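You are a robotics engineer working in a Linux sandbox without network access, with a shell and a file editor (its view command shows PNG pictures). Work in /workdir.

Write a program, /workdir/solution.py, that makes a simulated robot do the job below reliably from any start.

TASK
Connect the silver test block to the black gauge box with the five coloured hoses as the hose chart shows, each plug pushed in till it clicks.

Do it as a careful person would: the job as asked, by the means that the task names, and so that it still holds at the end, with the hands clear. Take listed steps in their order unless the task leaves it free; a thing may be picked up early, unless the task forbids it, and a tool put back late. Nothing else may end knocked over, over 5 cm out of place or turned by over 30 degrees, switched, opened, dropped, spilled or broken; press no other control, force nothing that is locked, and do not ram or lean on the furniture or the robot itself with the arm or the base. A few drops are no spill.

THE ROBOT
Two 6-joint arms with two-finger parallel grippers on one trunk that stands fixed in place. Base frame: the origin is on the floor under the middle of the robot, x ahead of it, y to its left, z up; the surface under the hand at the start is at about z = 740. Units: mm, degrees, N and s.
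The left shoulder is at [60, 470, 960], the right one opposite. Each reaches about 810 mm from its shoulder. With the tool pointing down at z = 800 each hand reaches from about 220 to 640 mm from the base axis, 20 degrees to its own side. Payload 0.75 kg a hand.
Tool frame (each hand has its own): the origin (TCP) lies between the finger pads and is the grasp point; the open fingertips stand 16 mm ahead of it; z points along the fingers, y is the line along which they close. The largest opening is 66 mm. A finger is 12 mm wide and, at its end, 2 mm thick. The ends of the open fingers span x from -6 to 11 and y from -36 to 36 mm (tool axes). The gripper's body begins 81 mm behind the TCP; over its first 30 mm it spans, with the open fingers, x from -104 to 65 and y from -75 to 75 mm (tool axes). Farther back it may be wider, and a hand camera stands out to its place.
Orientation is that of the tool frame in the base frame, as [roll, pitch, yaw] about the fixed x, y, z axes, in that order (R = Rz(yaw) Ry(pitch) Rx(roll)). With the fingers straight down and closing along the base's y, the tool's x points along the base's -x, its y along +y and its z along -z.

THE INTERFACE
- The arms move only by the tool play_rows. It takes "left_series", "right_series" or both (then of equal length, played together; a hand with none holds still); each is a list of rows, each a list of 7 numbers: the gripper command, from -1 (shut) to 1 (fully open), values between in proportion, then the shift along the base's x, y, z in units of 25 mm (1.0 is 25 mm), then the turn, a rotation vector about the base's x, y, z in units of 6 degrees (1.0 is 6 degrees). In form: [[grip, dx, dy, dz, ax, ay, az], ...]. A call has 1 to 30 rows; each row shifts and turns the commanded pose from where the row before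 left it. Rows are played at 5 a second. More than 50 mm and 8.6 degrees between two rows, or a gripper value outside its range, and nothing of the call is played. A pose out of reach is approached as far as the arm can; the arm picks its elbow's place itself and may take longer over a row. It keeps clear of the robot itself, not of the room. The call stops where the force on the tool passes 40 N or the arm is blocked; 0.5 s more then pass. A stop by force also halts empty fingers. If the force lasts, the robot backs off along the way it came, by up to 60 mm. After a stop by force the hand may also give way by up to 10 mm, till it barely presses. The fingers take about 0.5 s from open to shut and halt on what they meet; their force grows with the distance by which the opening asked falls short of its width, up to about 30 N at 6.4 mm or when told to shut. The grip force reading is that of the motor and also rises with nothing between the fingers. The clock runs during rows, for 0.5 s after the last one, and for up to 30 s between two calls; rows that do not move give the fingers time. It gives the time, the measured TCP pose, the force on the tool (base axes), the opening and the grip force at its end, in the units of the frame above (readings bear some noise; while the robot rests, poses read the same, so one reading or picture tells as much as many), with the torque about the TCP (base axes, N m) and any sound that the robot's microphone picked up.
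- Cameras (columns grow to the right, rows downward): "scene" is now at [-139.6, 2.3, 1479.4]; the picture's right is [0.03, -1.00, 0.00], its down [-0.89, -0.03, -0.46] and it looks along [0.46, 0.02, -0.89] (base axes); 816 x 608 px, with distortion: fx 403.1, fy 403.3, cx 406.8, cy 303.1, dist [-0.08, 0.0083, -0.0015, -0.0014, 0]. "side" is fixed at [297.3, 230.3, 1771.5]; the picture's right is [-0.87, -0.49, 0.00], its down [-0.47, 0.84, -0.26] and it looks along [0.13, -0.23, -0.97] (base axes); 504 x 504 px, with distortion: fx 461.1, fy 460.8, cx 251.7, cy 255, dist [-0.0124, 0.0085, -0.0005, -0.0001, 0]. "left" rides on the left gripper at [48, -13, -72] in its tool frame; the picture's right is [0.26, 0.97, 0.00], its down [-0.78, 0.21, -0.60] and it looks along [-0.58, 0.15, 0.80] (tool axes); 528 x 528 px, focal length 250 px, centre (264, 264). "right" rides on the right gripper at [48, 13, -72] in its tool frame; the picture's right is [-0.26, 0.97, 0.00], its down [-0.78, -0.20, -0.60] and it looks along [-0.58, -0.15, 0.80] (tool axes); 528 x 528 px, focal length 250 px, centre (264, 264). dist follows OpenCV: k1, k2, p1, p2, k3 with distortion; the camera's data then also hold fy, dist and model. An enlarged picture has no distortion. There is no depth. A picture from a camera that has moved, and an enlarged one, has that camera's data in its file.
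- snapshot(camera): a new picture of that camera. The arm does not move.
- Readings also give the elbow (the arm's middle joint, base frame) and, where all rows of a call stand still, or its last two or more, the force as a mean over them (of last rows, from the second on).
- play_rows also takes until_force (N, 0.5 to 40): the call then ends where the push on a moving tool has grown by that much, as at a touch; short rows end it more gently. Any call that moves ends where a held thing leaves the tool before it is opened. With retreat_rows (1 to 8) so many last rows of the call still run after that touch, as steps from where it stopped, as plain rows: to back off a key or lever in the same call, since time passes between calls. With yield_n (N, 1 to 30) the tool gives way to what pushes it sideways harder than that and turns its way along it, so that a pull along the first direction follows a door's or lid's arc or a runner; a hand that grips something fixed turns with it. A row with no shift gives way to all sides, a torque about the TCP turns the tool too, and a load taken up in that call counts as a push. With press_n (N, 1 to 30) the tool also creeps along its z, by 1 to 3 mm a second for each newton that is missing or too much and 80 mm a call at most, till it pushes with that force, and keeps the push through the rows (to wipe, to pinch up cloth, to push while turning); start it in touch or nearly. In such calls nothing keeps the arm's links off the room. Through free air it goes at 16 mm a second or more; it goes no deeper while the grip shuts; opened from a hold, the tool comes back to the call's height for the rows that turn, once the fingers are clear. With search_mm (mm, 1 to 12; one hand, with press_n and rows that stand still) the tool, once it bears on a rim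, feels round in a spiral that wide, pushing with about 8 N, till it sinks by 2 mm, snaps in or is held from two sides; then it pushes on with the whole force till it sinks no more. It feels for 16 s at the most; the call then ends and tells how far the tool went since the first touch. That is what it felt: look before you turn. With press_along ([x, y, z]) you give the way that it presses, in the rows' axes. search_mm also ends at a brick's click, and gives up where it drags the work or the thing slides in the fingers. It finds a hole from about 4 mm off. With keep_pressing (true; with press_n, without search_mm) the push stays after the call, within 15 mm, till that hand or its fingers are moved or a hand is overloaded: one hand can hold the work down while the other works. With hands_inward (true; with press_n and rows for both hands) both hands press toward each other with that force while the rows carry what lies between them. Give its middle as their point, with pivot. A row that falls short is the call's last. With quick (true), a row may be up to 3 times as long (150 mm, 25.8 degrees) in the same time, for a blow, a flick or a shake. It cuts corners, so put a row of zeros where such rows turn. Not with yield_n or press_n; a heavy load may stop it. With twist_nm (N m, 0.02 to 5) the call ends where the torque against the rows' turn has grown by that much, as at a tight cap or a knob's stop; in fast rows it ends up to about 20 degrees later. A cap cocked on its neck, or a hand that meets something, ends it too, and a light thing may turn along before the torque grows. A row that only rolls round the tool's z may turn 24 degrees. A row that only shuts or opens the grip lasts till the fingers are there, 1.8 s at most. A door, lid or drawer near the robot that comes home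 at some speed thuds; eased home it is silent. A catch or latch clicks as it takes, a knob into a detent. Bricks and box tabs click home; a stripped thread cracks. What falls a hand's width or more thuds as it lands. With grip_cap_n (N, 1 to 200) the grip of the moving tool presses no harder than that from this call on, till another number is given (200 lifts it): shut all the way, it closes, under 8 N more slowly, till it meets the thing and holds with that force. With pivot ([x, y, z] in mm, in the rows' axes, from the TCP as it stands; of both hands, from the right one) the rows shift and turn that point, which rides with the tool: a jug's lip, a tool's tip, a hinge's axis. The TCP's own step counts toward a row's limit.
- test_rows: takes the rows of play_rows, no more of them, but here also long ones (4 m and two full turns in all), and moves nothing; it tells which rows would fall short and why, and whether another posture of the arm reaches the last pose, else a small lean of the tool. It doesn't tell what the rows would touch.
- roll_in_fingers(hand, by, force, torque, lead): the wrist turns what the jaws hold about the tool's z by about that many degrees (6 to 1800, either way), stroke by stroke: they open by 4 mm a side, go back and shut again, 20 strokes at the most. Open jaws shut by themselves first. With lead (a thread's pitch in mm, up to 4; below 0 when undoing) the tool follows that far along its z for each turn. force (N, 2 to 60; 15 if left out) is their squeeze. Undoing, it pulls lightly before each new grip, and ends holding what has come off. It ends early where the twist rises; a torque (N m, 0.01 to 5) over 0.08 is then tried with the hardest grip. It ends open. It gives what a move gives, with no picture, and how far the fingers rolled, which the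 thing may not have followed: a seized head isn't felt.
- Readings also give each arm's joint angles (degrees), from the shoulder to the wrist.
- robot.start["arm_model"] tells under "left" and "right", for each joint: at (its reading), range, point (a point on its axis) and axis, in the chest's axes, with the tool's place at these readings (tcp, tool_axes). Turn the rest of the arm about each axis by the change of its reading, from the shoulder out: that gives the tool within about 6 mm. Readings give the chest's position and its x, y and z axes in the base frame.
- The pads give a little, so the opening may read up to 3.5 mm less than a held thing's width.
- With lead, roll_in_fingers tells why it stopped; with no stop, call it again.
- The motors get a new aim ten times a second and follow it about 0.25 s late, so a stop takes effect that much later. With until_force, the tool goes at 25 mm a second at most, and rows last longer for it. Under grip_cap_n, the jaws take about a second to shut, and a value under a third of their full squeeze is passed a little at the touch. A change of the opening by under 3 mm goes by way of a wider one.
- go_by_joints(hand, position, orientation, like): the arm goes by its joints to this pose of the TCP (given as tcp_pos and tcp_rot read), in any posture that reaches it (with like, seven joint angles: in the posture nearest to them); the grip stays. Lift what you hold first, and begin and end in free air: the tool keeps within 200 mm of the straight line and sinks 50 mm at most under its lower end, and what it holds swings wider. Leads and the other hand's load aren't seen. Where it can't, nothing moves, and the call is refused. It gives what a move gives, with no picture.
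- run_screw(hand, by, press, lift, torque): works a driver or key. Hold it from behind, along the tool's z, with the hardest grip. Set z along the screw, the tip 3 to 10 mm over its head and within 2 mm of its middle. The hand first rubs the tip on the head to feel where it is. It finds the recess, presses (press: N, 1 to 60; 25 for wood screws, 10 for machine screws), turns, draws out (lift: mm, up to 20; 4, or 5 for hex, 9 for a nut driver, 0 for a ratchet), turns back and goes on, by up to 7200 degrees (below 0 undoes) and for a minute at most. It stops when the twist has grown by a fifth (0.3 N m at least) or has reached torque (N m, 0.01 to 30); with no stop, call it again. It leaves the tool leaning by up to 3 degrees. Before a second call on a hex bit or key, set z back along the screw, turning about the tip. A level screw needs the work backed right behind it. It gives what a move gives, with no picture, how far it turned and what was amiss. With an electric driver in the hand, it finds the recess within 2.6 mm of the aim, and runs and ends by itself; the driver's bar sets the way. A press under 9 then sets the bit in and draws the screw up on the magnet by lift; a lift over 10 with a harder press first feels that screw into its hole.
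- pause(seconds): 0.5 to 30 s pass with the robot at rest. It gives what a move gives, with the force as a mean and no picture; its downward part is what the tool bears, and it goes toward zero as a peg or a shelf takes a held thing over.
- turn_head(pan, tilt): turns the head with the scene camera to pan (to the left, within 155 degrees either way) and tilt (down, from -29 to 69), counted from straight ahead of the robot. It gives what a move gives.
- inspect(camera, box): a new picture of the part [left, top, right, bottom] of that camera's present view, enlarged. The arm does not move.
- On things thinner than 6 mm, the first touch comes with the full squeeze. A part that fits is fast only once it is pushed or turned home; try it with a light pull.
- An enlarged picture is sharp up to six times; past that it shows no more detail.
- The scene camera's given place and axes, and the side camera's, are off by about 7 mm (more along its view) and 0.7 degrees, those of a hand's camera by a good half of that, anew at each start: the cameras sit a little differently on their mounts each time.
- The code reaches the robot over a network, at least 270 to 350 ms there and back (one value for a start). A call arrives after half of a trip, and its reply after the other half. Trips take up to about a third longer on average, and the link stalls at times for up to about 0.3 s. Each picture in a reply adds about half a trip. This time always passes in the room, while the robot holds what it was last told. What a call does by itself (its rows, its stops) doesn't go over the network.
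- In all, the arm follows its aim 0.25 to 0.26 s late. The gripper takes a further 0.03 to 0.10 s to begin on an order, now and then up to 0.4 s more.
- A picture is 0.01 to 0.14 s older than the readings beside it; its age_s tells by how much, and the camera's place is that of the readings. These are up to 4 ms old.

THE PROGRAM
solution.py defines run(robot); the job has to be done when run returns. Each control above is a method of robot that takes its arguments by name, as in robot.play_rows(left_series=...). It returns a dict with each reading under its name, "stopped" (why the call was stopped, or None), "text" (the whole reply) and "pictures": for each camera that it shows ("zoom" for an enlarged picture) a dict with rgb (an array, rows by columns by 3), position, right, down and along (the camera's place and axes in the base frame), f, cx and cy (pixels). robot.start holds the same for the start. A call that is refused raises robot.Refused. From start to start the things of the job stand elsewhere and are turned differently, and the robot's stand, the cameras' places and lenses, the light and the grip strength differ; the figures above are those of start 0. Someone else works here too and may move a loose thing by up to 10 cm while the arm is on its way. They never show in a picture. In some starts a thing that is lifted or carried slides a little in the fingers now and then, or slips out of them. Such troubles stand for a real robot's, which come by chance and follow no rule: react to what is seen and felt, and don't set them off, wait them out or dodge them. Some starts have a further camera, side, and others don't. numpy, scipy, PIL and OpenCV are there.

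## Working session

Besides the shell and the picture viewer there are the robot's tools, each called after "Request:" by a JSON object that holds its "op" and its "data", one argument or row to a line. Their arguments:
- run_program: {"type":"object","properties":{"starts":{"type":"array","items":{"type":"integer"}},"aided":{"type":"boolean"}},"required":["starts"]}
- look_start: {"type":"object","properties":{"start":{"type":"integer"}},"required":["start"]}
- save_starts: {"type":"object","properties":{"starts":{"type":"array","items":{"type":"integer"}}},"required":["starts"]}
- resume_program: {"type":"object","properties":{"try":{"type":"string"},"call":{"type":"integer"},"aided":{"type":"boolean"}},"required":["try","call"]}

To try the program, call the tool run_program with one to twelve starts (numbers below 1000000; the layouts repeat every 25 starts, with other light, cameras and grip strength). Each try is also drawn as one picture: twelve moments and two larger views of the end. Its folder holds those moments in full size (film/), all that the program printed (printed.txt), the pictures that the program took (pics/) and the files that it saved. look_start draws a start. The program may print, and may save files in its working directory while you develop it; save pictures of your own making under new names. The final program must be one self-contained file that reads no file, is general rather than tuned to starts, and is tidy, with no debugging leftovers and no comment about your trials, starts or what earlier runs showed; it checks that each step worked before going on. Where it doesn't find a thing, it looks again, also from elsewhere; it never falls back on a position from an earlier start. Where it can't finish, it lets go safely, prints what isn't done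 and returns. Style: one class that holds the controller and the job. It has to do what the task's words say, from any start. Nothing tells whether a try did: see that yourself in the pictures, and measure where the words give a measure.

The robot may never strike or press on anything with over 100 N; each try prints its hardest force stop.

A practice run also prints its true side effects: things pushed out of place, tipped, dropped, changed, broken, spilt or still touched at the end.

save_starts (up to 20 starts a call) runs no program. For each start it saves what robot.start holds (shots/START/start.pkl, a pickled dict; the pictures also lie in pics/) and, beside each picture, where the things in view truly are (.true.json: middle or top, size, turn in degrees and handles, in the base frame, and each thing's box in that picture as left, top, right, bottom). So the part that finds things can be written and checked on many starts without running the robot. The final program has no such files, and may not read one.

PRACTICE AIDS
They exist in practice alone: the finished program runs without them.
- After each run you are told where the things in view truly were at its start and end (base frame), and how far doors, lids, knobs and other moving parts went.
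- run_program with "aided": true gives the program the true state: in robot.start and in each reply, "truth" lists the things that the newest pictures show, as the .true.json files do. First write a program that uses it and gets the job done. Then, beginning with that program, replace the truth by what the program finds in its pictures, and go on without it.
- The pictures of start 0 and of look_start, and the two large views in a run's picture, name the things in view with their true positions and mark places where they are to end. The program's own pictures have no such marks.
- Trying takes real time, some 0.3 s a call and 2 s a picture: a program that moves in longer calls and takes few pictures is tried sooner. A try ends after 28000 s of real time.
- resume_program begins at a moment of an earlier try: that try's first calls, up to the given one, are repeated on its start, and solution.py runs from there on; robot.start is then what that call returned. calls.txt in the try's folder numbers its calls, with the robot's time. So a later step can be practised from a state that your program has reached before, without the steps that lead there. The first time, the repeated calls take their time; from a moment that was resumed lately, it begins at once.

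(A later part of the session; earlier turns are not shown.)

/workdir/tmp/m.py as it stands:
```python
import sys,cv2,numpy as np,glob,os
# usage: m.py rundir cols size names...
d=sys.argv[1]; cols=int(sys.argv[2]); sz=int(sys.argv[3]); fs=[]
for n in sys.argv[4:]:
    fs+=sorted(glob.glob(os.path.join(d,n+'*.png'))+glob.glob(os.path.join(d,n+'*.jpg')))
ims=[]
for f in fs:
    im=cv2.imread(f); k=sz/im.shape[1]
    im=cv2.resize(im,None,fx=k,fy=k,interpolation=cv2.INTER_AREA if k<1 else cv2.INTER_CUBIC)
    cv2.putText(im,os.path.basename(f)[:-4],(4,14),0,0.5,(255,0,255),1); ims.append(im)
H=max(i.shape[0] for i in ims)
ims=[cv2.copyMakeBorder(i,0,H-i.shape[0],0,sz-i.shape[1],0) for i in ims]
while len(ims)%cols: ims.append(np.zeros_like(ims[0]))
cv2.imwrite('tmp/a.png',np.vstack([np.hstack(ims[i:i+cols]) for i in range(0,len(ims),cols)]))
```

View /workdir/tmp/a.png

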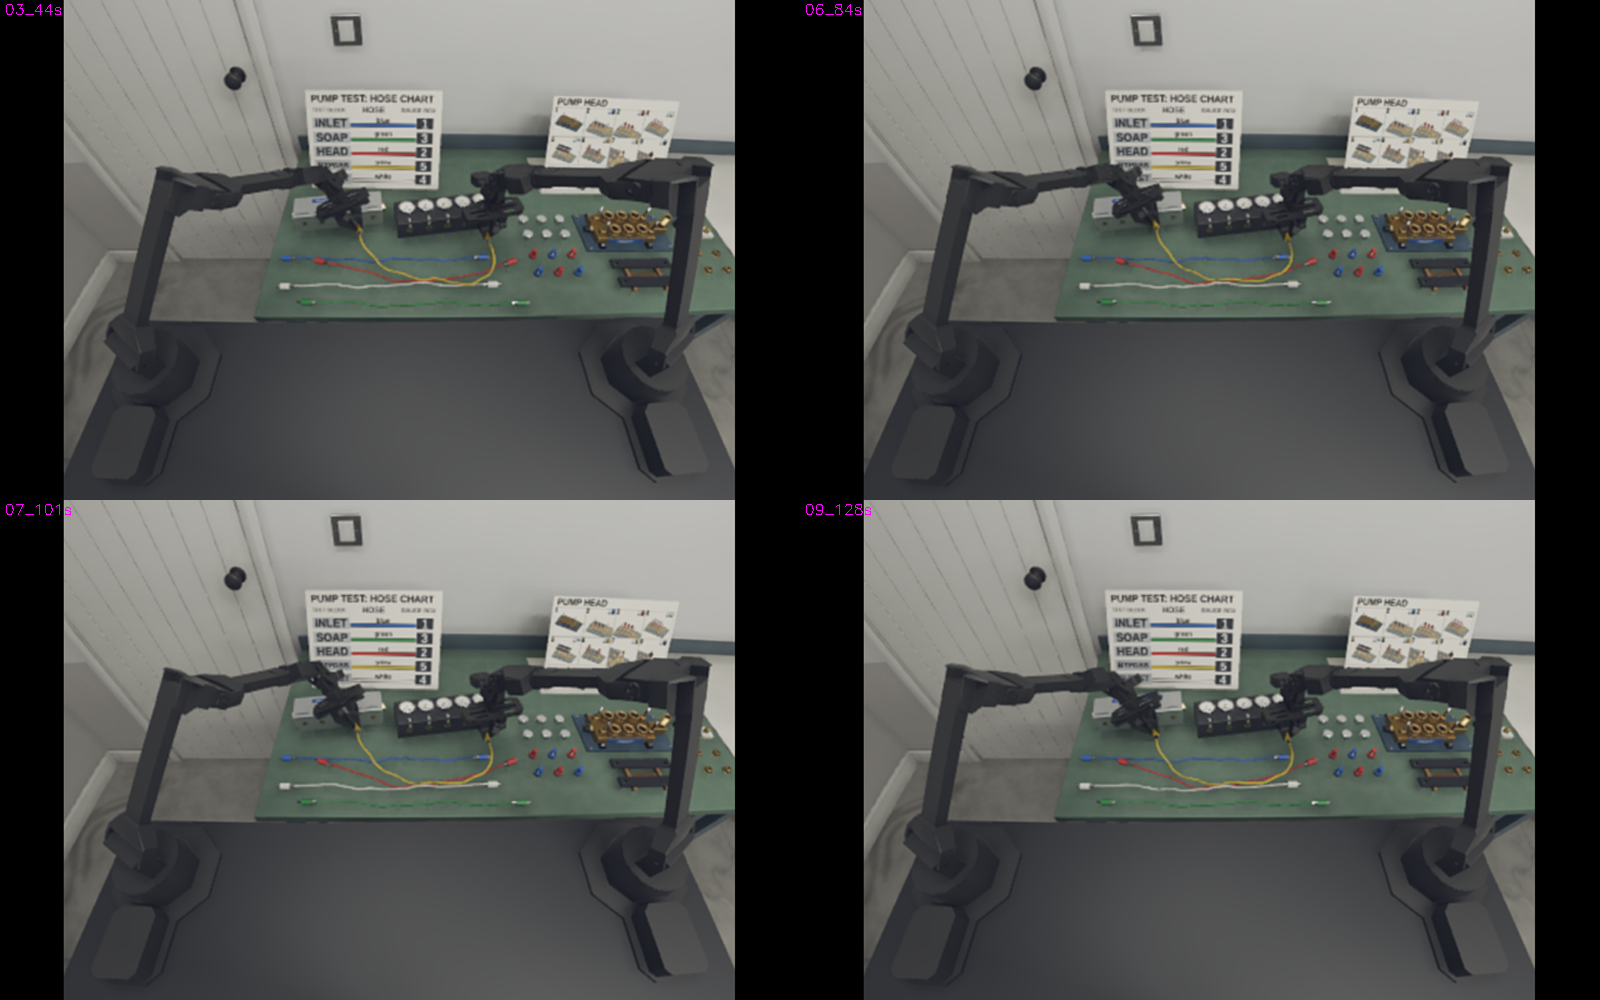

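```bash
cd /workdir && wc -l src/*.py && cat build.sh && python3 tmp/m.py runs/020_start0/pics 2 700 082 084 085 086
```

```text
   42 src/a_head.py
   76 src/b_geo.py
  318 src/c_vis.py
  563 src/d_job.py
   37 src/dev.py
 1036 total
#!/bin/bash
# usage: build.sh [final | "python overrides"]
cd /workdir
if [ "$1" = final ]; then cat src/a_head.py src/b_geo.py src/c_vis.py src/d_job.py | grep -v '#dbg' > solution.py
else cat src/a_head.py src/b_geo.py src/c_vis.py src/d_job.py src/dev.py > solution.py; echo -e "$1" >> solution.py; fi
python3 -m py_compile solution.py && wc -l solution.py
```

```bash
cd /workdir && cat src/a_head.py src/b_geo.py src/c_vis.py
```

```text
"""Connects the test block to the gauge box with the five hoses of the hose chart.

Each hose is taken by both plugs: the left hand serves the block, the right hand the gauge
box. The scene camera finds boxes and hoses; the hand cameras measure plug and socket.
Lengths are in mm, forces in N, and angles in degrees except for those of the joints.
"""
from types import SimpleNamespace

import cv2
import numpy as np
from scipy import ndimage, sparse
from scipy.sparse.csgraph import dijkstra
from scipy.spatial.transform import Rotation

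HANDS = ("left", "right")
SIDE = {"left": 1, "right": -1}
BOX_NAME = {"left": "test block", "right": "gauge box"}
COLOURS = ("blue", "green", "red", "yellow", "white")
CHART = {"blue": (0, 0), "green": (1, 2), "red": (2, 1), "yellow": (3, 4), "white": (4, 3)}

BENCH = 740.0
LYING_Z = BENCH + 8.5                       # axis of a plug that lies on the bench
SOCKET_Z = BENCH + 36.0
CARRY_Z = BENCH + 85.0
SOCKET_PITCH = {"left": 50.0, "right": 55.0}
BOX_SIZE = {"left": (80.0, 276.0), "right": (90.0, 290.0)}
PIN_TIP = 24.4                              # from the middle of the plug's hexagon
SEAT, HOME = 7.4, 9.7                       # depth of the pin at the catch, and latched
PAD_X, FINGER_TIP = 2.5, 16.0               # middle and end of the fingers, tool axes
FULL_OPENING, GRASP_OPENING = 66.0, 28.0
GRASP_DEPTH = 5.0                           # fingertips below the axis of a held plug
ROUNDS = 14

PLAY = np.radians([0.15, 1.15, 0.43, 0.17, 0.26, 0.17])     # half the friction band of each joint
STIFFNESS = np.array([100.0, 95.0, 190.0, 40.0, 90.0, 60.0])  # N m per radian
WRIST = 200.0                               # from the TCP back to the wrist

MAP_CORNER = np.array([160.0, -540.0])      # top view of the bench, one cell a mm
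MAP_SIZE = (590, 1080)
UP = np.array([0.0, 0.0, 1.0])


# ---------------------------------------------------------------- geometry

def ramp(x, start, end):
    return np.clip((x - start) / (end - start), 0, 1)


def unit(v):
    return v / np.maximum(np.linalg.norm(v, axis=-1, keepdims=True), 1e-9)


def turn(rotvec):
    return Rotation.from_rotvec(rotvec).as_matrix()


def turn_between(before, after):
    return Rotation.from_matrix(after @ before.T).as_rotvec()


def turn_onto(a, b):
    """The smallest rotation that takes direction a to direction b."""
    normal = np.cross(a, b)
    return turn(unit(normal) * np.arctan2(np.linalg.norm(normal), a @ b))


def heading(yaw, roll=0.0):
    """Axes whose x is level and points along yaw."""
    return Rotation.from_euler("ZX", [yaw, roll], degrees=True).as_matrix()


def yaw_of(direction):
    return np.degrees(np.arctan2(direction[1], direction[0]))


def tool_axes(yaw, pitch=0.0, roll=0.0):
    """Fingers down round a plug that points along yaw; pitch leans them toward its pin."""
    return heading(yaw, roll) @ turn([0, np.radians(180 - pitch), 0])


def lattice(*ranges):
    return np.stack(np.meshgrid(*ranges, indexing="ij"), -1).reshape(-1, len(ranges)).astype(float)


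def make_arm(model, chest):
    used = [i for i, axis in enumerate(model["axis"]) if np.any(axis)]
    return SimpleNamespace(
        used=used, at=np.radians(model["at"])[used], range=np.radians(model["range"])[used],
        points=np.array(model["point"])[used] + chest, axes=unit(np.array(model["axis"])[used]),
        tcp=np.array(model["tcp"]) + chest,
        tool=Rotation.from_matrix(np.transpose(model["tool_axes"])).as_matrix())


def forward(arm, joints):
    """Place and axes of the tool, and the Jacobian."""
    rot, shift, axes, points = np.eye(3), np.zeros(3), [], []
    for axis, point, step in zip(arm.axes, arm.points, turn(arm.axes * (joints - arm.at)[:, None])):
        axes.append(rot @ axis)
        points.append(rot @ point + shift)
        shift = shift + rot @ (point - step @ point)
        rot = rot @ step
    tcp = rot @ arm.tcp + shift
    return tcp, rot @ arm.tool, np.c_[np.cross(axes, tcp - np.array(points)), axes].T


def inverse(arm, pos, axes, joints):
    weight = np.array([1, 1, 1, WRIST, WRIST, WRIST])
    for _ in range(40):
        now, rot, jacobian = forward(arm, joints)
        jacobian = jacobian * weight[:, None]
        error = np.r_[pos - now, turn_between(rot, axes)] * weight
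        step = np.linalg.solve(jacobian.T @ jacobian + 25 * np.eye(6), jacobian.T @ error)
        joints = joints + step * min(1, 0.3 / max(abs(step).max(), 1e-9))
        if abs(step).max() < 1e-6:
            break
    return joints


# ---------------------------------------------------------------- pictures

def log_colours(rgb):
    """Red and blue against green, and the brightness, all as logarithms."""
    logs = np.log(np.maximum(cv2.GaussianBlur(rgb, (0, 0), 1.0) - np.float32([0, 2, 11]), 8))
    return np.dstack([logs[..., 0] - logs[..., 1], logs[..., 2] - logs[..., 1], logs[..., 1]])


def mat_colour(picture):
    """The colour of the green mat, which all other colours of that camera are measured from."""
    tones = log_colours(picture["rgb"].astype(np.float32))[::2, ::2].reshape(-1, 3)
    red, blue, light = tones.T
    tones = tones[(red + blue < -0.25) & (red < -0.02) & (blue < -0.1) & (light > 3.8)]
    mat = np.median(tones, 0)
    for _ in range(3):
        near = tones[np.linalg.norm(tones[:, :2] - mat[:2], axis=1) < 0.08]
        mat = np.r_[np.median(near[:, :2], 0), np.percentile(near[:, 2], 70)]
    return mat.astype(np.float32)


def make_view(picture, mat):
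    rgb = picture["rgb"].astype(np.float32)
    axes = np.transpose([picture["right"], picture["down"], picture["along"]])
    return SimpleNamespace(
        rgb=rgb, tones=log_colours(rgb) - mat, clear=np.ones(rgb.shape[:2], np.float32),
        pos=np.array(picture["position"], float), axes=Rotation.from_matrix(axes).as_matrix(),
        f=picture["f"], centre=np.array([picture["cx"], picture["cy"]]) - 0.5)


def likeness(tones, colour):
    red, blue, light = tones[..., 0], tones[..., 1], tones[..., 2]
    if colour == "red":
        return ramp(red, 0.45, 0.8) * ramp(blue, -0.35, -0.2)
    if colour == "yellow":
        return ramp(-blue, 0.35, 0.7) * ramp(red, 0.85, 0.65) * ramp(red, -0.2, 0)
    if colour == "green":
        return ramp(-0.8 * red - 0.6 * blue, 0.06, 0.26) * ramp(red, 0, -0.08)
    if colour == "blue":
        return ramp(0.83 * blue - 0.55 * red, 0.3, 0.52)
    if colour == "brass":
        return np.clip(-blue / 0.35, -1, 2.5)
    neutral = ramp(np.hypot(red - 0.15, blue - 0.15), 0.17, 0.1)
    return neutral * (ramp(light, 0.15, 0.45) if colour == "bright" else ramp(light, -0.45, 0.05))


def project(view, points):
    seen = (points - view.pos) @ view.axes
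    return seen[..., :2] / np.maximum(seen[..., 2:], 1) * view.f + view.centre


def sample(image, pixels):
    pixels = pixels.astype(np.float32)
    return cv2.remap(image, pixels[..., 0], pixels[..., 1], cv2.INTER_LINEAR)


def frame_round(view, points, square=False):
    """The box of a camera's plain view that holds these points."""
    pixels = project(view, np.array(points, float))
    size = np.array(view.rgb.shape[1::-1])
    span = np.minimum(np.full(2, max(*np.ptp(pixels, axis=0), 88)) if square else np.ptp(pixels, axis=0), size)
    low = np.clip((pixels.min(0) + pixels.max(0) - span) / 2, 0, size - span)
    return [int(v) for v in np.r_[low, low.astype(int) + span.astype(int)]]


def hide(view, corners):
    """Marks what the convex body with these corners covers."""
    hull = cv2.convexHull(np.round(project(view, corners)).astype(np.int32))
    cv2.fillConvexPoly(view.clear, hull, 0)


# ---------------------------------------------------------------- top views of the bench

def top_view(views, height, corner=MAP_CORNER, size=MAP_SIZE, axes=np.eye(3), origin=np.zeros(3)):
    """Colours on a level plane, indexed by x and y; axes and origin place the views' frame."""
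    cells = lattice(np.arange(size[0]) + corner[0], np.arange(size[1]) + corner[1], [height])
    cells = ((cells - origin) @ axes).reshape(*size, 3)
    tones = np.zeros((*size, 3), np.float32)
    for view in views:
        pixels = project(view, cells)
        seen = sample(view.clear, pixels) > 0.99
        tones[seen] = sample(view.tones, pixels)[seen]
    return tones


def read_map(image, cells):
    return ndimage.map_coordinates(image, np.moveaxis(cells, -1, 0), order=1)


def box_marks(hand):
    """Height, colour, place from the middle socket and weight of what marks out a box."""
    row = np.c_[np.zeros(5), SOCKET_PITCH[hand] * np.arange(-2, 3)]
    circle = np.array([heading(angle)[:2, 0] for angle in range(0, 360, 30)])

    def rings(middles, radius):
        return (middles[:, None] + radius * circle).reshape(-1, 2)

    marks = [(SOCKET_Z, "brass", rings(row, 7), 0.3), (SOCKET_Z, "brass", rings(row, 14), -0.3)]
    if hand == "right":
        dials = row + [57, 0]
        return marks + [(BENCH + 73, "bright", rings(dials, 18), 1),
                        (BENCH + 73, "bright", rings(dials, 28), -1)]
    return marks + [(BENCH + 66, "blue", lattice([55, 67], range(-72, 73, 6)), 1),
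                    (BENCH + 66, "blue", lattice([49, 73], range(-72, 73, 6)), -0.6),
                    (BENCH + 66, "blue", lattice([57, 65], [-86, -80, 80, 86]), -0.5),
                    (BENCH + 66, "blue", lattice([57, 65], [-72, -67, 67, 72]), 0.5),
                    (BENCH + 66, "white", lattice([25, 35, 45], range(-120, 121, 20)), 0.3)]


def find_box(views, hand):
    """The middle socket and the axes of the box that this hand serves, or None."""
    marks = box_marks(hand)
    planes = {height: top_view(views, height) for height, *_ in marks}
    layers = [(likeness(planes[height], colour), spots, weight / len(spots))
              for height, colour, spots, weight in marks]
    coarse = [cv2.GaussianBlur(image, (0, 0), 2)[::3, ::3] for image, *_ in layers]
    best = (-np.inf,)
    for yaw in range(-45, 46, 3):
        total = 0
        for image, (_, spots, weight) in zip(coarse, layers):
            kernel = np.zeros((121, 121), np.float32)
            np.add.at(kernel, tuple(np.round(spots @ heading(yaw)[:2, :2].T / 3 + 60).astype(int).T), weight)
            total = total + cv2.filter2D(image, -1, kernel, borderType=cv2.BORDER_CONSTANT)
        best = max(best, (total.max(), *3 * np.array(np.unravel_index(total.argmax(), total.shape)), yaw))
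    pose = np.array(best[1:], float)
    for step in (1.5, 1.0, 0.5, 0.25):
        poses = pose + step * lattice(*[range(-2, 3)] * 3) * [1, 1, 0.6]
        rots = np.array([heading(yaw)[:2, :2].T for yaw in poses[:, 2]])
        total = sum(weight * read_map(image, spots @ rots + poses[:, None, :2]).sum(1)
                    for image, spots, weight in layers)
        pose = poses[total.argmax()]
    note("box", hand, pose[:2] + MAP_CORNER, pose[2], best[0], total.max())  #dbg
    if total.max() < 0.6:
        return None
    return SimpleNamespace(pos=np.r_[pose[:2] + MAP_CORNER, SOCKET_Z], axes=heading(pose[2]))


def find_plugs(image, corner):
    """Thick blobs of one colour with a hose behind them, the most plug-like first."""
    blurred = cv2.GaussianBlur(image, (0, 0), 5) - cv2.GaussianBlur(image, (0, 0), 16)
    peaks = np.argwhere((blurred == ndimage.maximum_filter(blurred, 13)) & (blurred > 0.3))
    yaws = np.arange(-180, 180, 5)
    rots = np.array([heading(yaw)[:2, :2].T for yaw in yaws])
    core, flanks = lattice(range(-11, 12, 4), [-6, -2, 2, 6]), lattice(range(-11, 12, 4), [-12.5, 12.5])
    ends = lattice([-18, 18], [-6, -3, 3, 6])
    behind = lattice(range(-30, -61, -6), np.linspace(-1, 1, 15))
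    behind[:, 1] *= 0.55 * (-behind[:, 0] - 22)
    thin = image - cv2.morphologyEx(image, cv2.MORPH_OPEN, cv2.getStructuringElement(cv2.MORPH_ELLIPSE, (15, 15)))
    plugs = []
    for peak in sorted(peaks, key=lambda cell: -blurred[tuple(cell)])[:25]:
        middles = peak + lattice(*[range(-4, 5, 2)] * 2)

        def seen(spots, where=image):
            return read_map(where, (spots @ rots)[None] + middles[:, None, None])

        hose = seen(behind, thin).reshape(len(middles), len(yaws), -1, 15).max(-1).mean(-1)
        shape = seen(core).mean(-1) - 0.7 * seen(flanks).mean(-1) - 0.5 * seen(ends).mean(-1)
        score = shape + 0.4 * hose
        i, j = np.unravel_index(score.argmax(), score.shape)
        if shape[i, j] > 0.3:
            plugs.append(SimpleNamespace(pos=np.r_[middles[i] + corner, LYING_Z], yaw=float(yaws[j]),
                                         score=score[i, j], hose=hose[i, j]))
    return sorted(plugs, key=lambda plug: -plug.score)


def trace(own, others, start):
    """Cost of reaching each cell of the half-size map along a hose, and the cell before it."""
    cost = (1 / np.maximum(own, np.maximum(0.3 * others, 0.04)))[::2, ::2]
    index = np.arange(cost.size).reshape(cost.shape)
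    links = [(index[:-1], index[1:], 1), (index[:, :-1], index[:, 1:], 1),
             (index[:-1, :-1], index[1:, 1:], 1.41), (index[1:, :-1], index[:-1, 1:], 1.41)]
    source, target = (np.concatenate([link[k].ravel() for link in links]) for k in (0, 1))
    length = np.concatenate([np.full(link[0].size, link[2]) for link in links])
    graph = sparse.csr_matrix((length * (cost.flat[source] + cost.flat[target]), (source, target)),
                              shape=(cost.size, cost.size))
    total, before = dijkstra(graph, directed=False, indices=index[half_cell(start)], return_predecessors=True)
    return total.reshape(cost.shape), before


def half_cell(pos):
    return tuple(np.clip((pos[:2] - MAP_CORNER) // 2, 0, np.array(MAP_SIZE) // 2 - 1).astype(int))


def course(total, before, cell):
    """The map cells from the start of a trace to this cell."""
    chain = [np.ravel_multi_index(cell, total.shape)]
    while before[chain[-1]] >= 0:
        chain.append(before[chain[-1]])
    return 2 * np.transpose(np.unravel_index(chain[::-1], total.shape))


# ---------------------------------------------------------------- fitting outlines in hand views
# An outline gives, for an eye in the thing's own axes, points on its visible edges, their
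# tangents, and the way out of the thing (zero on edges that lie within its silhouette).

def plug_outline(eye):
    """The hexagon of a plug, x toward the pin."""
    along, rows = np.array([1.0, 0, 0]), []
    faces = [heading(0, 60 * i) for i in range(6)]
    facing = [(face[:, 1] @ eye - 7.5) / np.linalg.norm(eye) for face in faces]
    for i, face in enumerate(faces):
        normal, across = face[:, 1], face[:, 2]
        shown = [facing[i] > 0.12, facing[(i + 1) % 6] > 0.12]
        if any(shown):
            outward = (normal + faces[(i + 1) % 6][:, 1]) * (not all(shown))
            rows += [(7.5 * normal + 4.33 * across + x * along, along, outward) for x in np.linspace(-12, 12, 21)]
        if facing[i] > 0.15:
            for end, w in lattice([1, -1], np.linspace(-3.6, 3.6, 11)):
                radius = np.hypot(7.5, w)
                rows.append((7.5 * normal + w * across + end * (13.4 - 0.56 * (radius - 7.25)) * along,
                             across - end * 0.56 * w / radius * along, along * (end > 0)))
    for roll in np.degrees(np.arctan2(eye[2], eye[1])) + np.linspace(-63, 63, 21):
        face = heading(0, roll)
        rows.append((5.97 * face[:, 1] - 13.4 * along, face[:, 2], -along))
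    return np.transpose(rows, (1, 0, 2))


def socket_outline(_eye):
    """The brass hexagon round a socket, x into the box."""
    faces = [heading(0, 60 * i) for i in range(6)]
    return np.transpose([(radius * (0.866 * face[:, 1] + w * face[:, 2]), face[:, 2], out * face[:, 1])
                         for face in faces for radius, out, count in ((10.05, 1, 12), (5.0, -1, 6))
                         for w in np.linspace(-0.4, 0.4, count)], (1, 0, 2))


def finger_outline(eye):
    """The ends of both fingers when fully open, tool axes."""
    rows = []
    near = np.sign(eye[1])
    for side, tip, skew, front, slope, back in ((near, 32.43, -0.08, -3.41, 0.08, 8.18),
                                                (-near, 33.48, -0.16, -1.19, 0.21, 8.32)):
        for start, way, outward, steps in (
                ([0, side * tip, FINGER_TIP], [1, side * skew, 0], [0, -side, 1], np.linspace(-3.5, 3.5, 8)),
                ([front, side * 33, FINGER_TIP], [-slope, 0, -1], [-1, -side, 0], np.linspace(3, 28, 14)),
                ([back, side * 35, FINGER_TIP], [0.21, side * 0.4, -1], [1, 0, 1], np.linspace(2, 22, 14))):
            rows += [(start + step * np.array(way), way, outward) for step in steps]
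    return np.transpose(np.array(rows, float), (1, 0, 2))


def finger_corners(opening, side):
    """Corners of a body a little larger than one finger."""
    return np.array([[x, side * y, FINGER_TIP + 0.5 - up] for up in (0, 70)
                     for x in (-4.0 - 0.2 * up, 8.8 + 0.21 * up)
                     for y in (opening / 2 - 0.3, opening / 2 + 2.5 + 0.42 * up)])


def drawn(view, outline, pos, axes):
    """An outline's points, their pixels, their normals in the picture, and which are on the rim."""
    points, tangents, outward = outline(axes.T @ (view.pos - pos))
    pixels = project(view, points @ axes.T + pos)
    tangents = unit(project(view, (points + 0.1 * tangents) @ axes.T + pos) - pixels)
    normals = np.c_[-tangents[:, 1], tangents[:, 0]]
    side = np.sum((project(view, (points + 0.1 * outward) @ axes.T + pos) - pixels) * normals, 1)
    return points, pixels, normals * np.where(side < 0, -1, 1)[:, None], outward.any(1)


def find_edges(view, mask, pixels, normals, rim, span):
    """The best edge within span pixels of each point, and how sure it is."""
    offsets = np.arange(-span - 5, span + 6.0)
    lines = pixels[:, None] + offsets[:, None] * normals[:, None]
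    sideways = (normals[:, ::-1] * [1, -1])[:, None]
    profile = np.mean([sample(view.rgb, lines + k * sideways) for k in (-3, -1.5, 0, 1.5, 3)], 0)
    inside = np.mean([sample(mask, lines + k * sideways) for k in (-2, 0, 2)], 0)
    clear = ndimage.minimum_filter1d(sample(view.clear, lines), 9, axis=1)
    slope = np.linalg.norm(ndimage.gaussian_filter1d(profile, 1.0, axis=1, order=1, mode="nearest"), axis=2)
    within, beyond = ((np.roll(inside, 3 * k, 1) + np.roll(inside, 4 * k, 1)) / 2 for k in (1, -1))
    fitting = np.where(rim[:, None], np.clip(1.5 * (within - beyond), 0, 1), np.minimum(within, beyond) * (span < 10))
    peak = (slope >= np.roll(slope, 1, 1)) & (slope >= np.roll(slope, -1, 1)) & (abs(offsets) <= span)
    sure = slope / (slope + 1.5) * fitting * peak * clear
    i = np.arange(len(pixels))
    j = np.clip((sure * (1 - 0.5 * (offsets / (span + 6)) ** 2)).argmax(1), 1, len(offsets) - 2)
    a, b, c = slope[i, j - 1], slope[i, j], slope[i, j + 1]
    shift = offsets[j] + np.clip(0.5 * (a - c) / np.minimum(a - 2 * b + c, -1e-6), -0.5, 0.5)
    return pixels + shift[:, None] * normals, sure[i, j]


def best_overlap(view, outline, mask, pos, axes, reach):
    """The place within reach of pos where the outline's rim best encloses the mask."""
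    points, _, normals, rim = drawn(view, outline, pos, axes)
    ray = unit(pos - view.pos)
    steps = np.arange(-reach, reach + 0.1, 1.0)
    places = pos + lattice(steps, steps, [-6, 0, 6]) @ (turn_onto(view.axes[:, 2], ray) @ view.axes).T
    pixels = project(view, places[:, None] + points[rim] @ axes.T)
    margin = normals[rim] * 1.1 * view.f / ((pos - view.pos) @ view.axes[:, 2])
    inner, outer = pixels - margin, pixels + margin
    step = np.clip(sample(mask, inner) - sample(mask, outer), -1, 1)
    return places[(step * sample(view.clear, inner) * sample(view.clear, outer)).sum(1).argmax()]


def fit(view, outline, mask, pos, axes, spread, reach=0):
    """Fits an outline to the picture; spread is how far off (mm, degrees) pos and axes may be."""
    prior = 1 / np.r_[spread[:3], np.radians(spread[3:])] ** 2
    first_pos, first_axes = pos, axes
    if reach:
        pos = best_overlap(view, outline, mask, pos, axes, reach)
    scale = view.f / ((pos - view.pos) @ view.axes[:, 2])
    for span in np.maximum(np.round(scale * np.array([1.6, 1.0, 0.6, 0.35, 0.25])), 3):
        points, pixels, normals, rim = drawn(view, outline, pos, axes)
        edges, sure = find_edges(view, mask, pixels, normals, rim, span)

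        def misses(change):
            moved = points @ (axes @ turn(change[3:])).T + pos + first_axes @ change[:3]
            return np.sum((project(view, moved) - edges) * normals, 1)

        for _ in range(5):
            miss = misses(np.zeros(6))
            jacobian = np.transpose([(misses(1e-4 * e) - miss) / 1e-4 for e in np.eye(6)])
            weight = 0.3 * sure / (max(0.5, span / 6) ** 2 + miss ** 2)
            strayed = np.r_[first_axes.T @ (pos - first_pos), turn_between(np.eye(3), first_axes.T @ axes)]
            normal = jacobian.T @ (jacobian * weight[:, None]) + np.diag(prior)
            change = -np.linalg.solve(normal, jacobian.T @ (weight * miss) + prior * strayed)
            pos, axes = pos + first_axes @ change[:3], axes @ turn(change[3:])
    support = sure / (1 + (misses(np.zeros(6)) / 0.8) ** 2)
    shown = sample(view.clear, pixels[None]).mean()
    return SimpleNamespace(pos=pos, axes=axes, shown=shown, quality=support.mean() / max(shown, 0.3),
                           points=points, support=support, sd=np.sqrt(np.diag(np.linalg.inv(normal))),  #dbg
                           )
```

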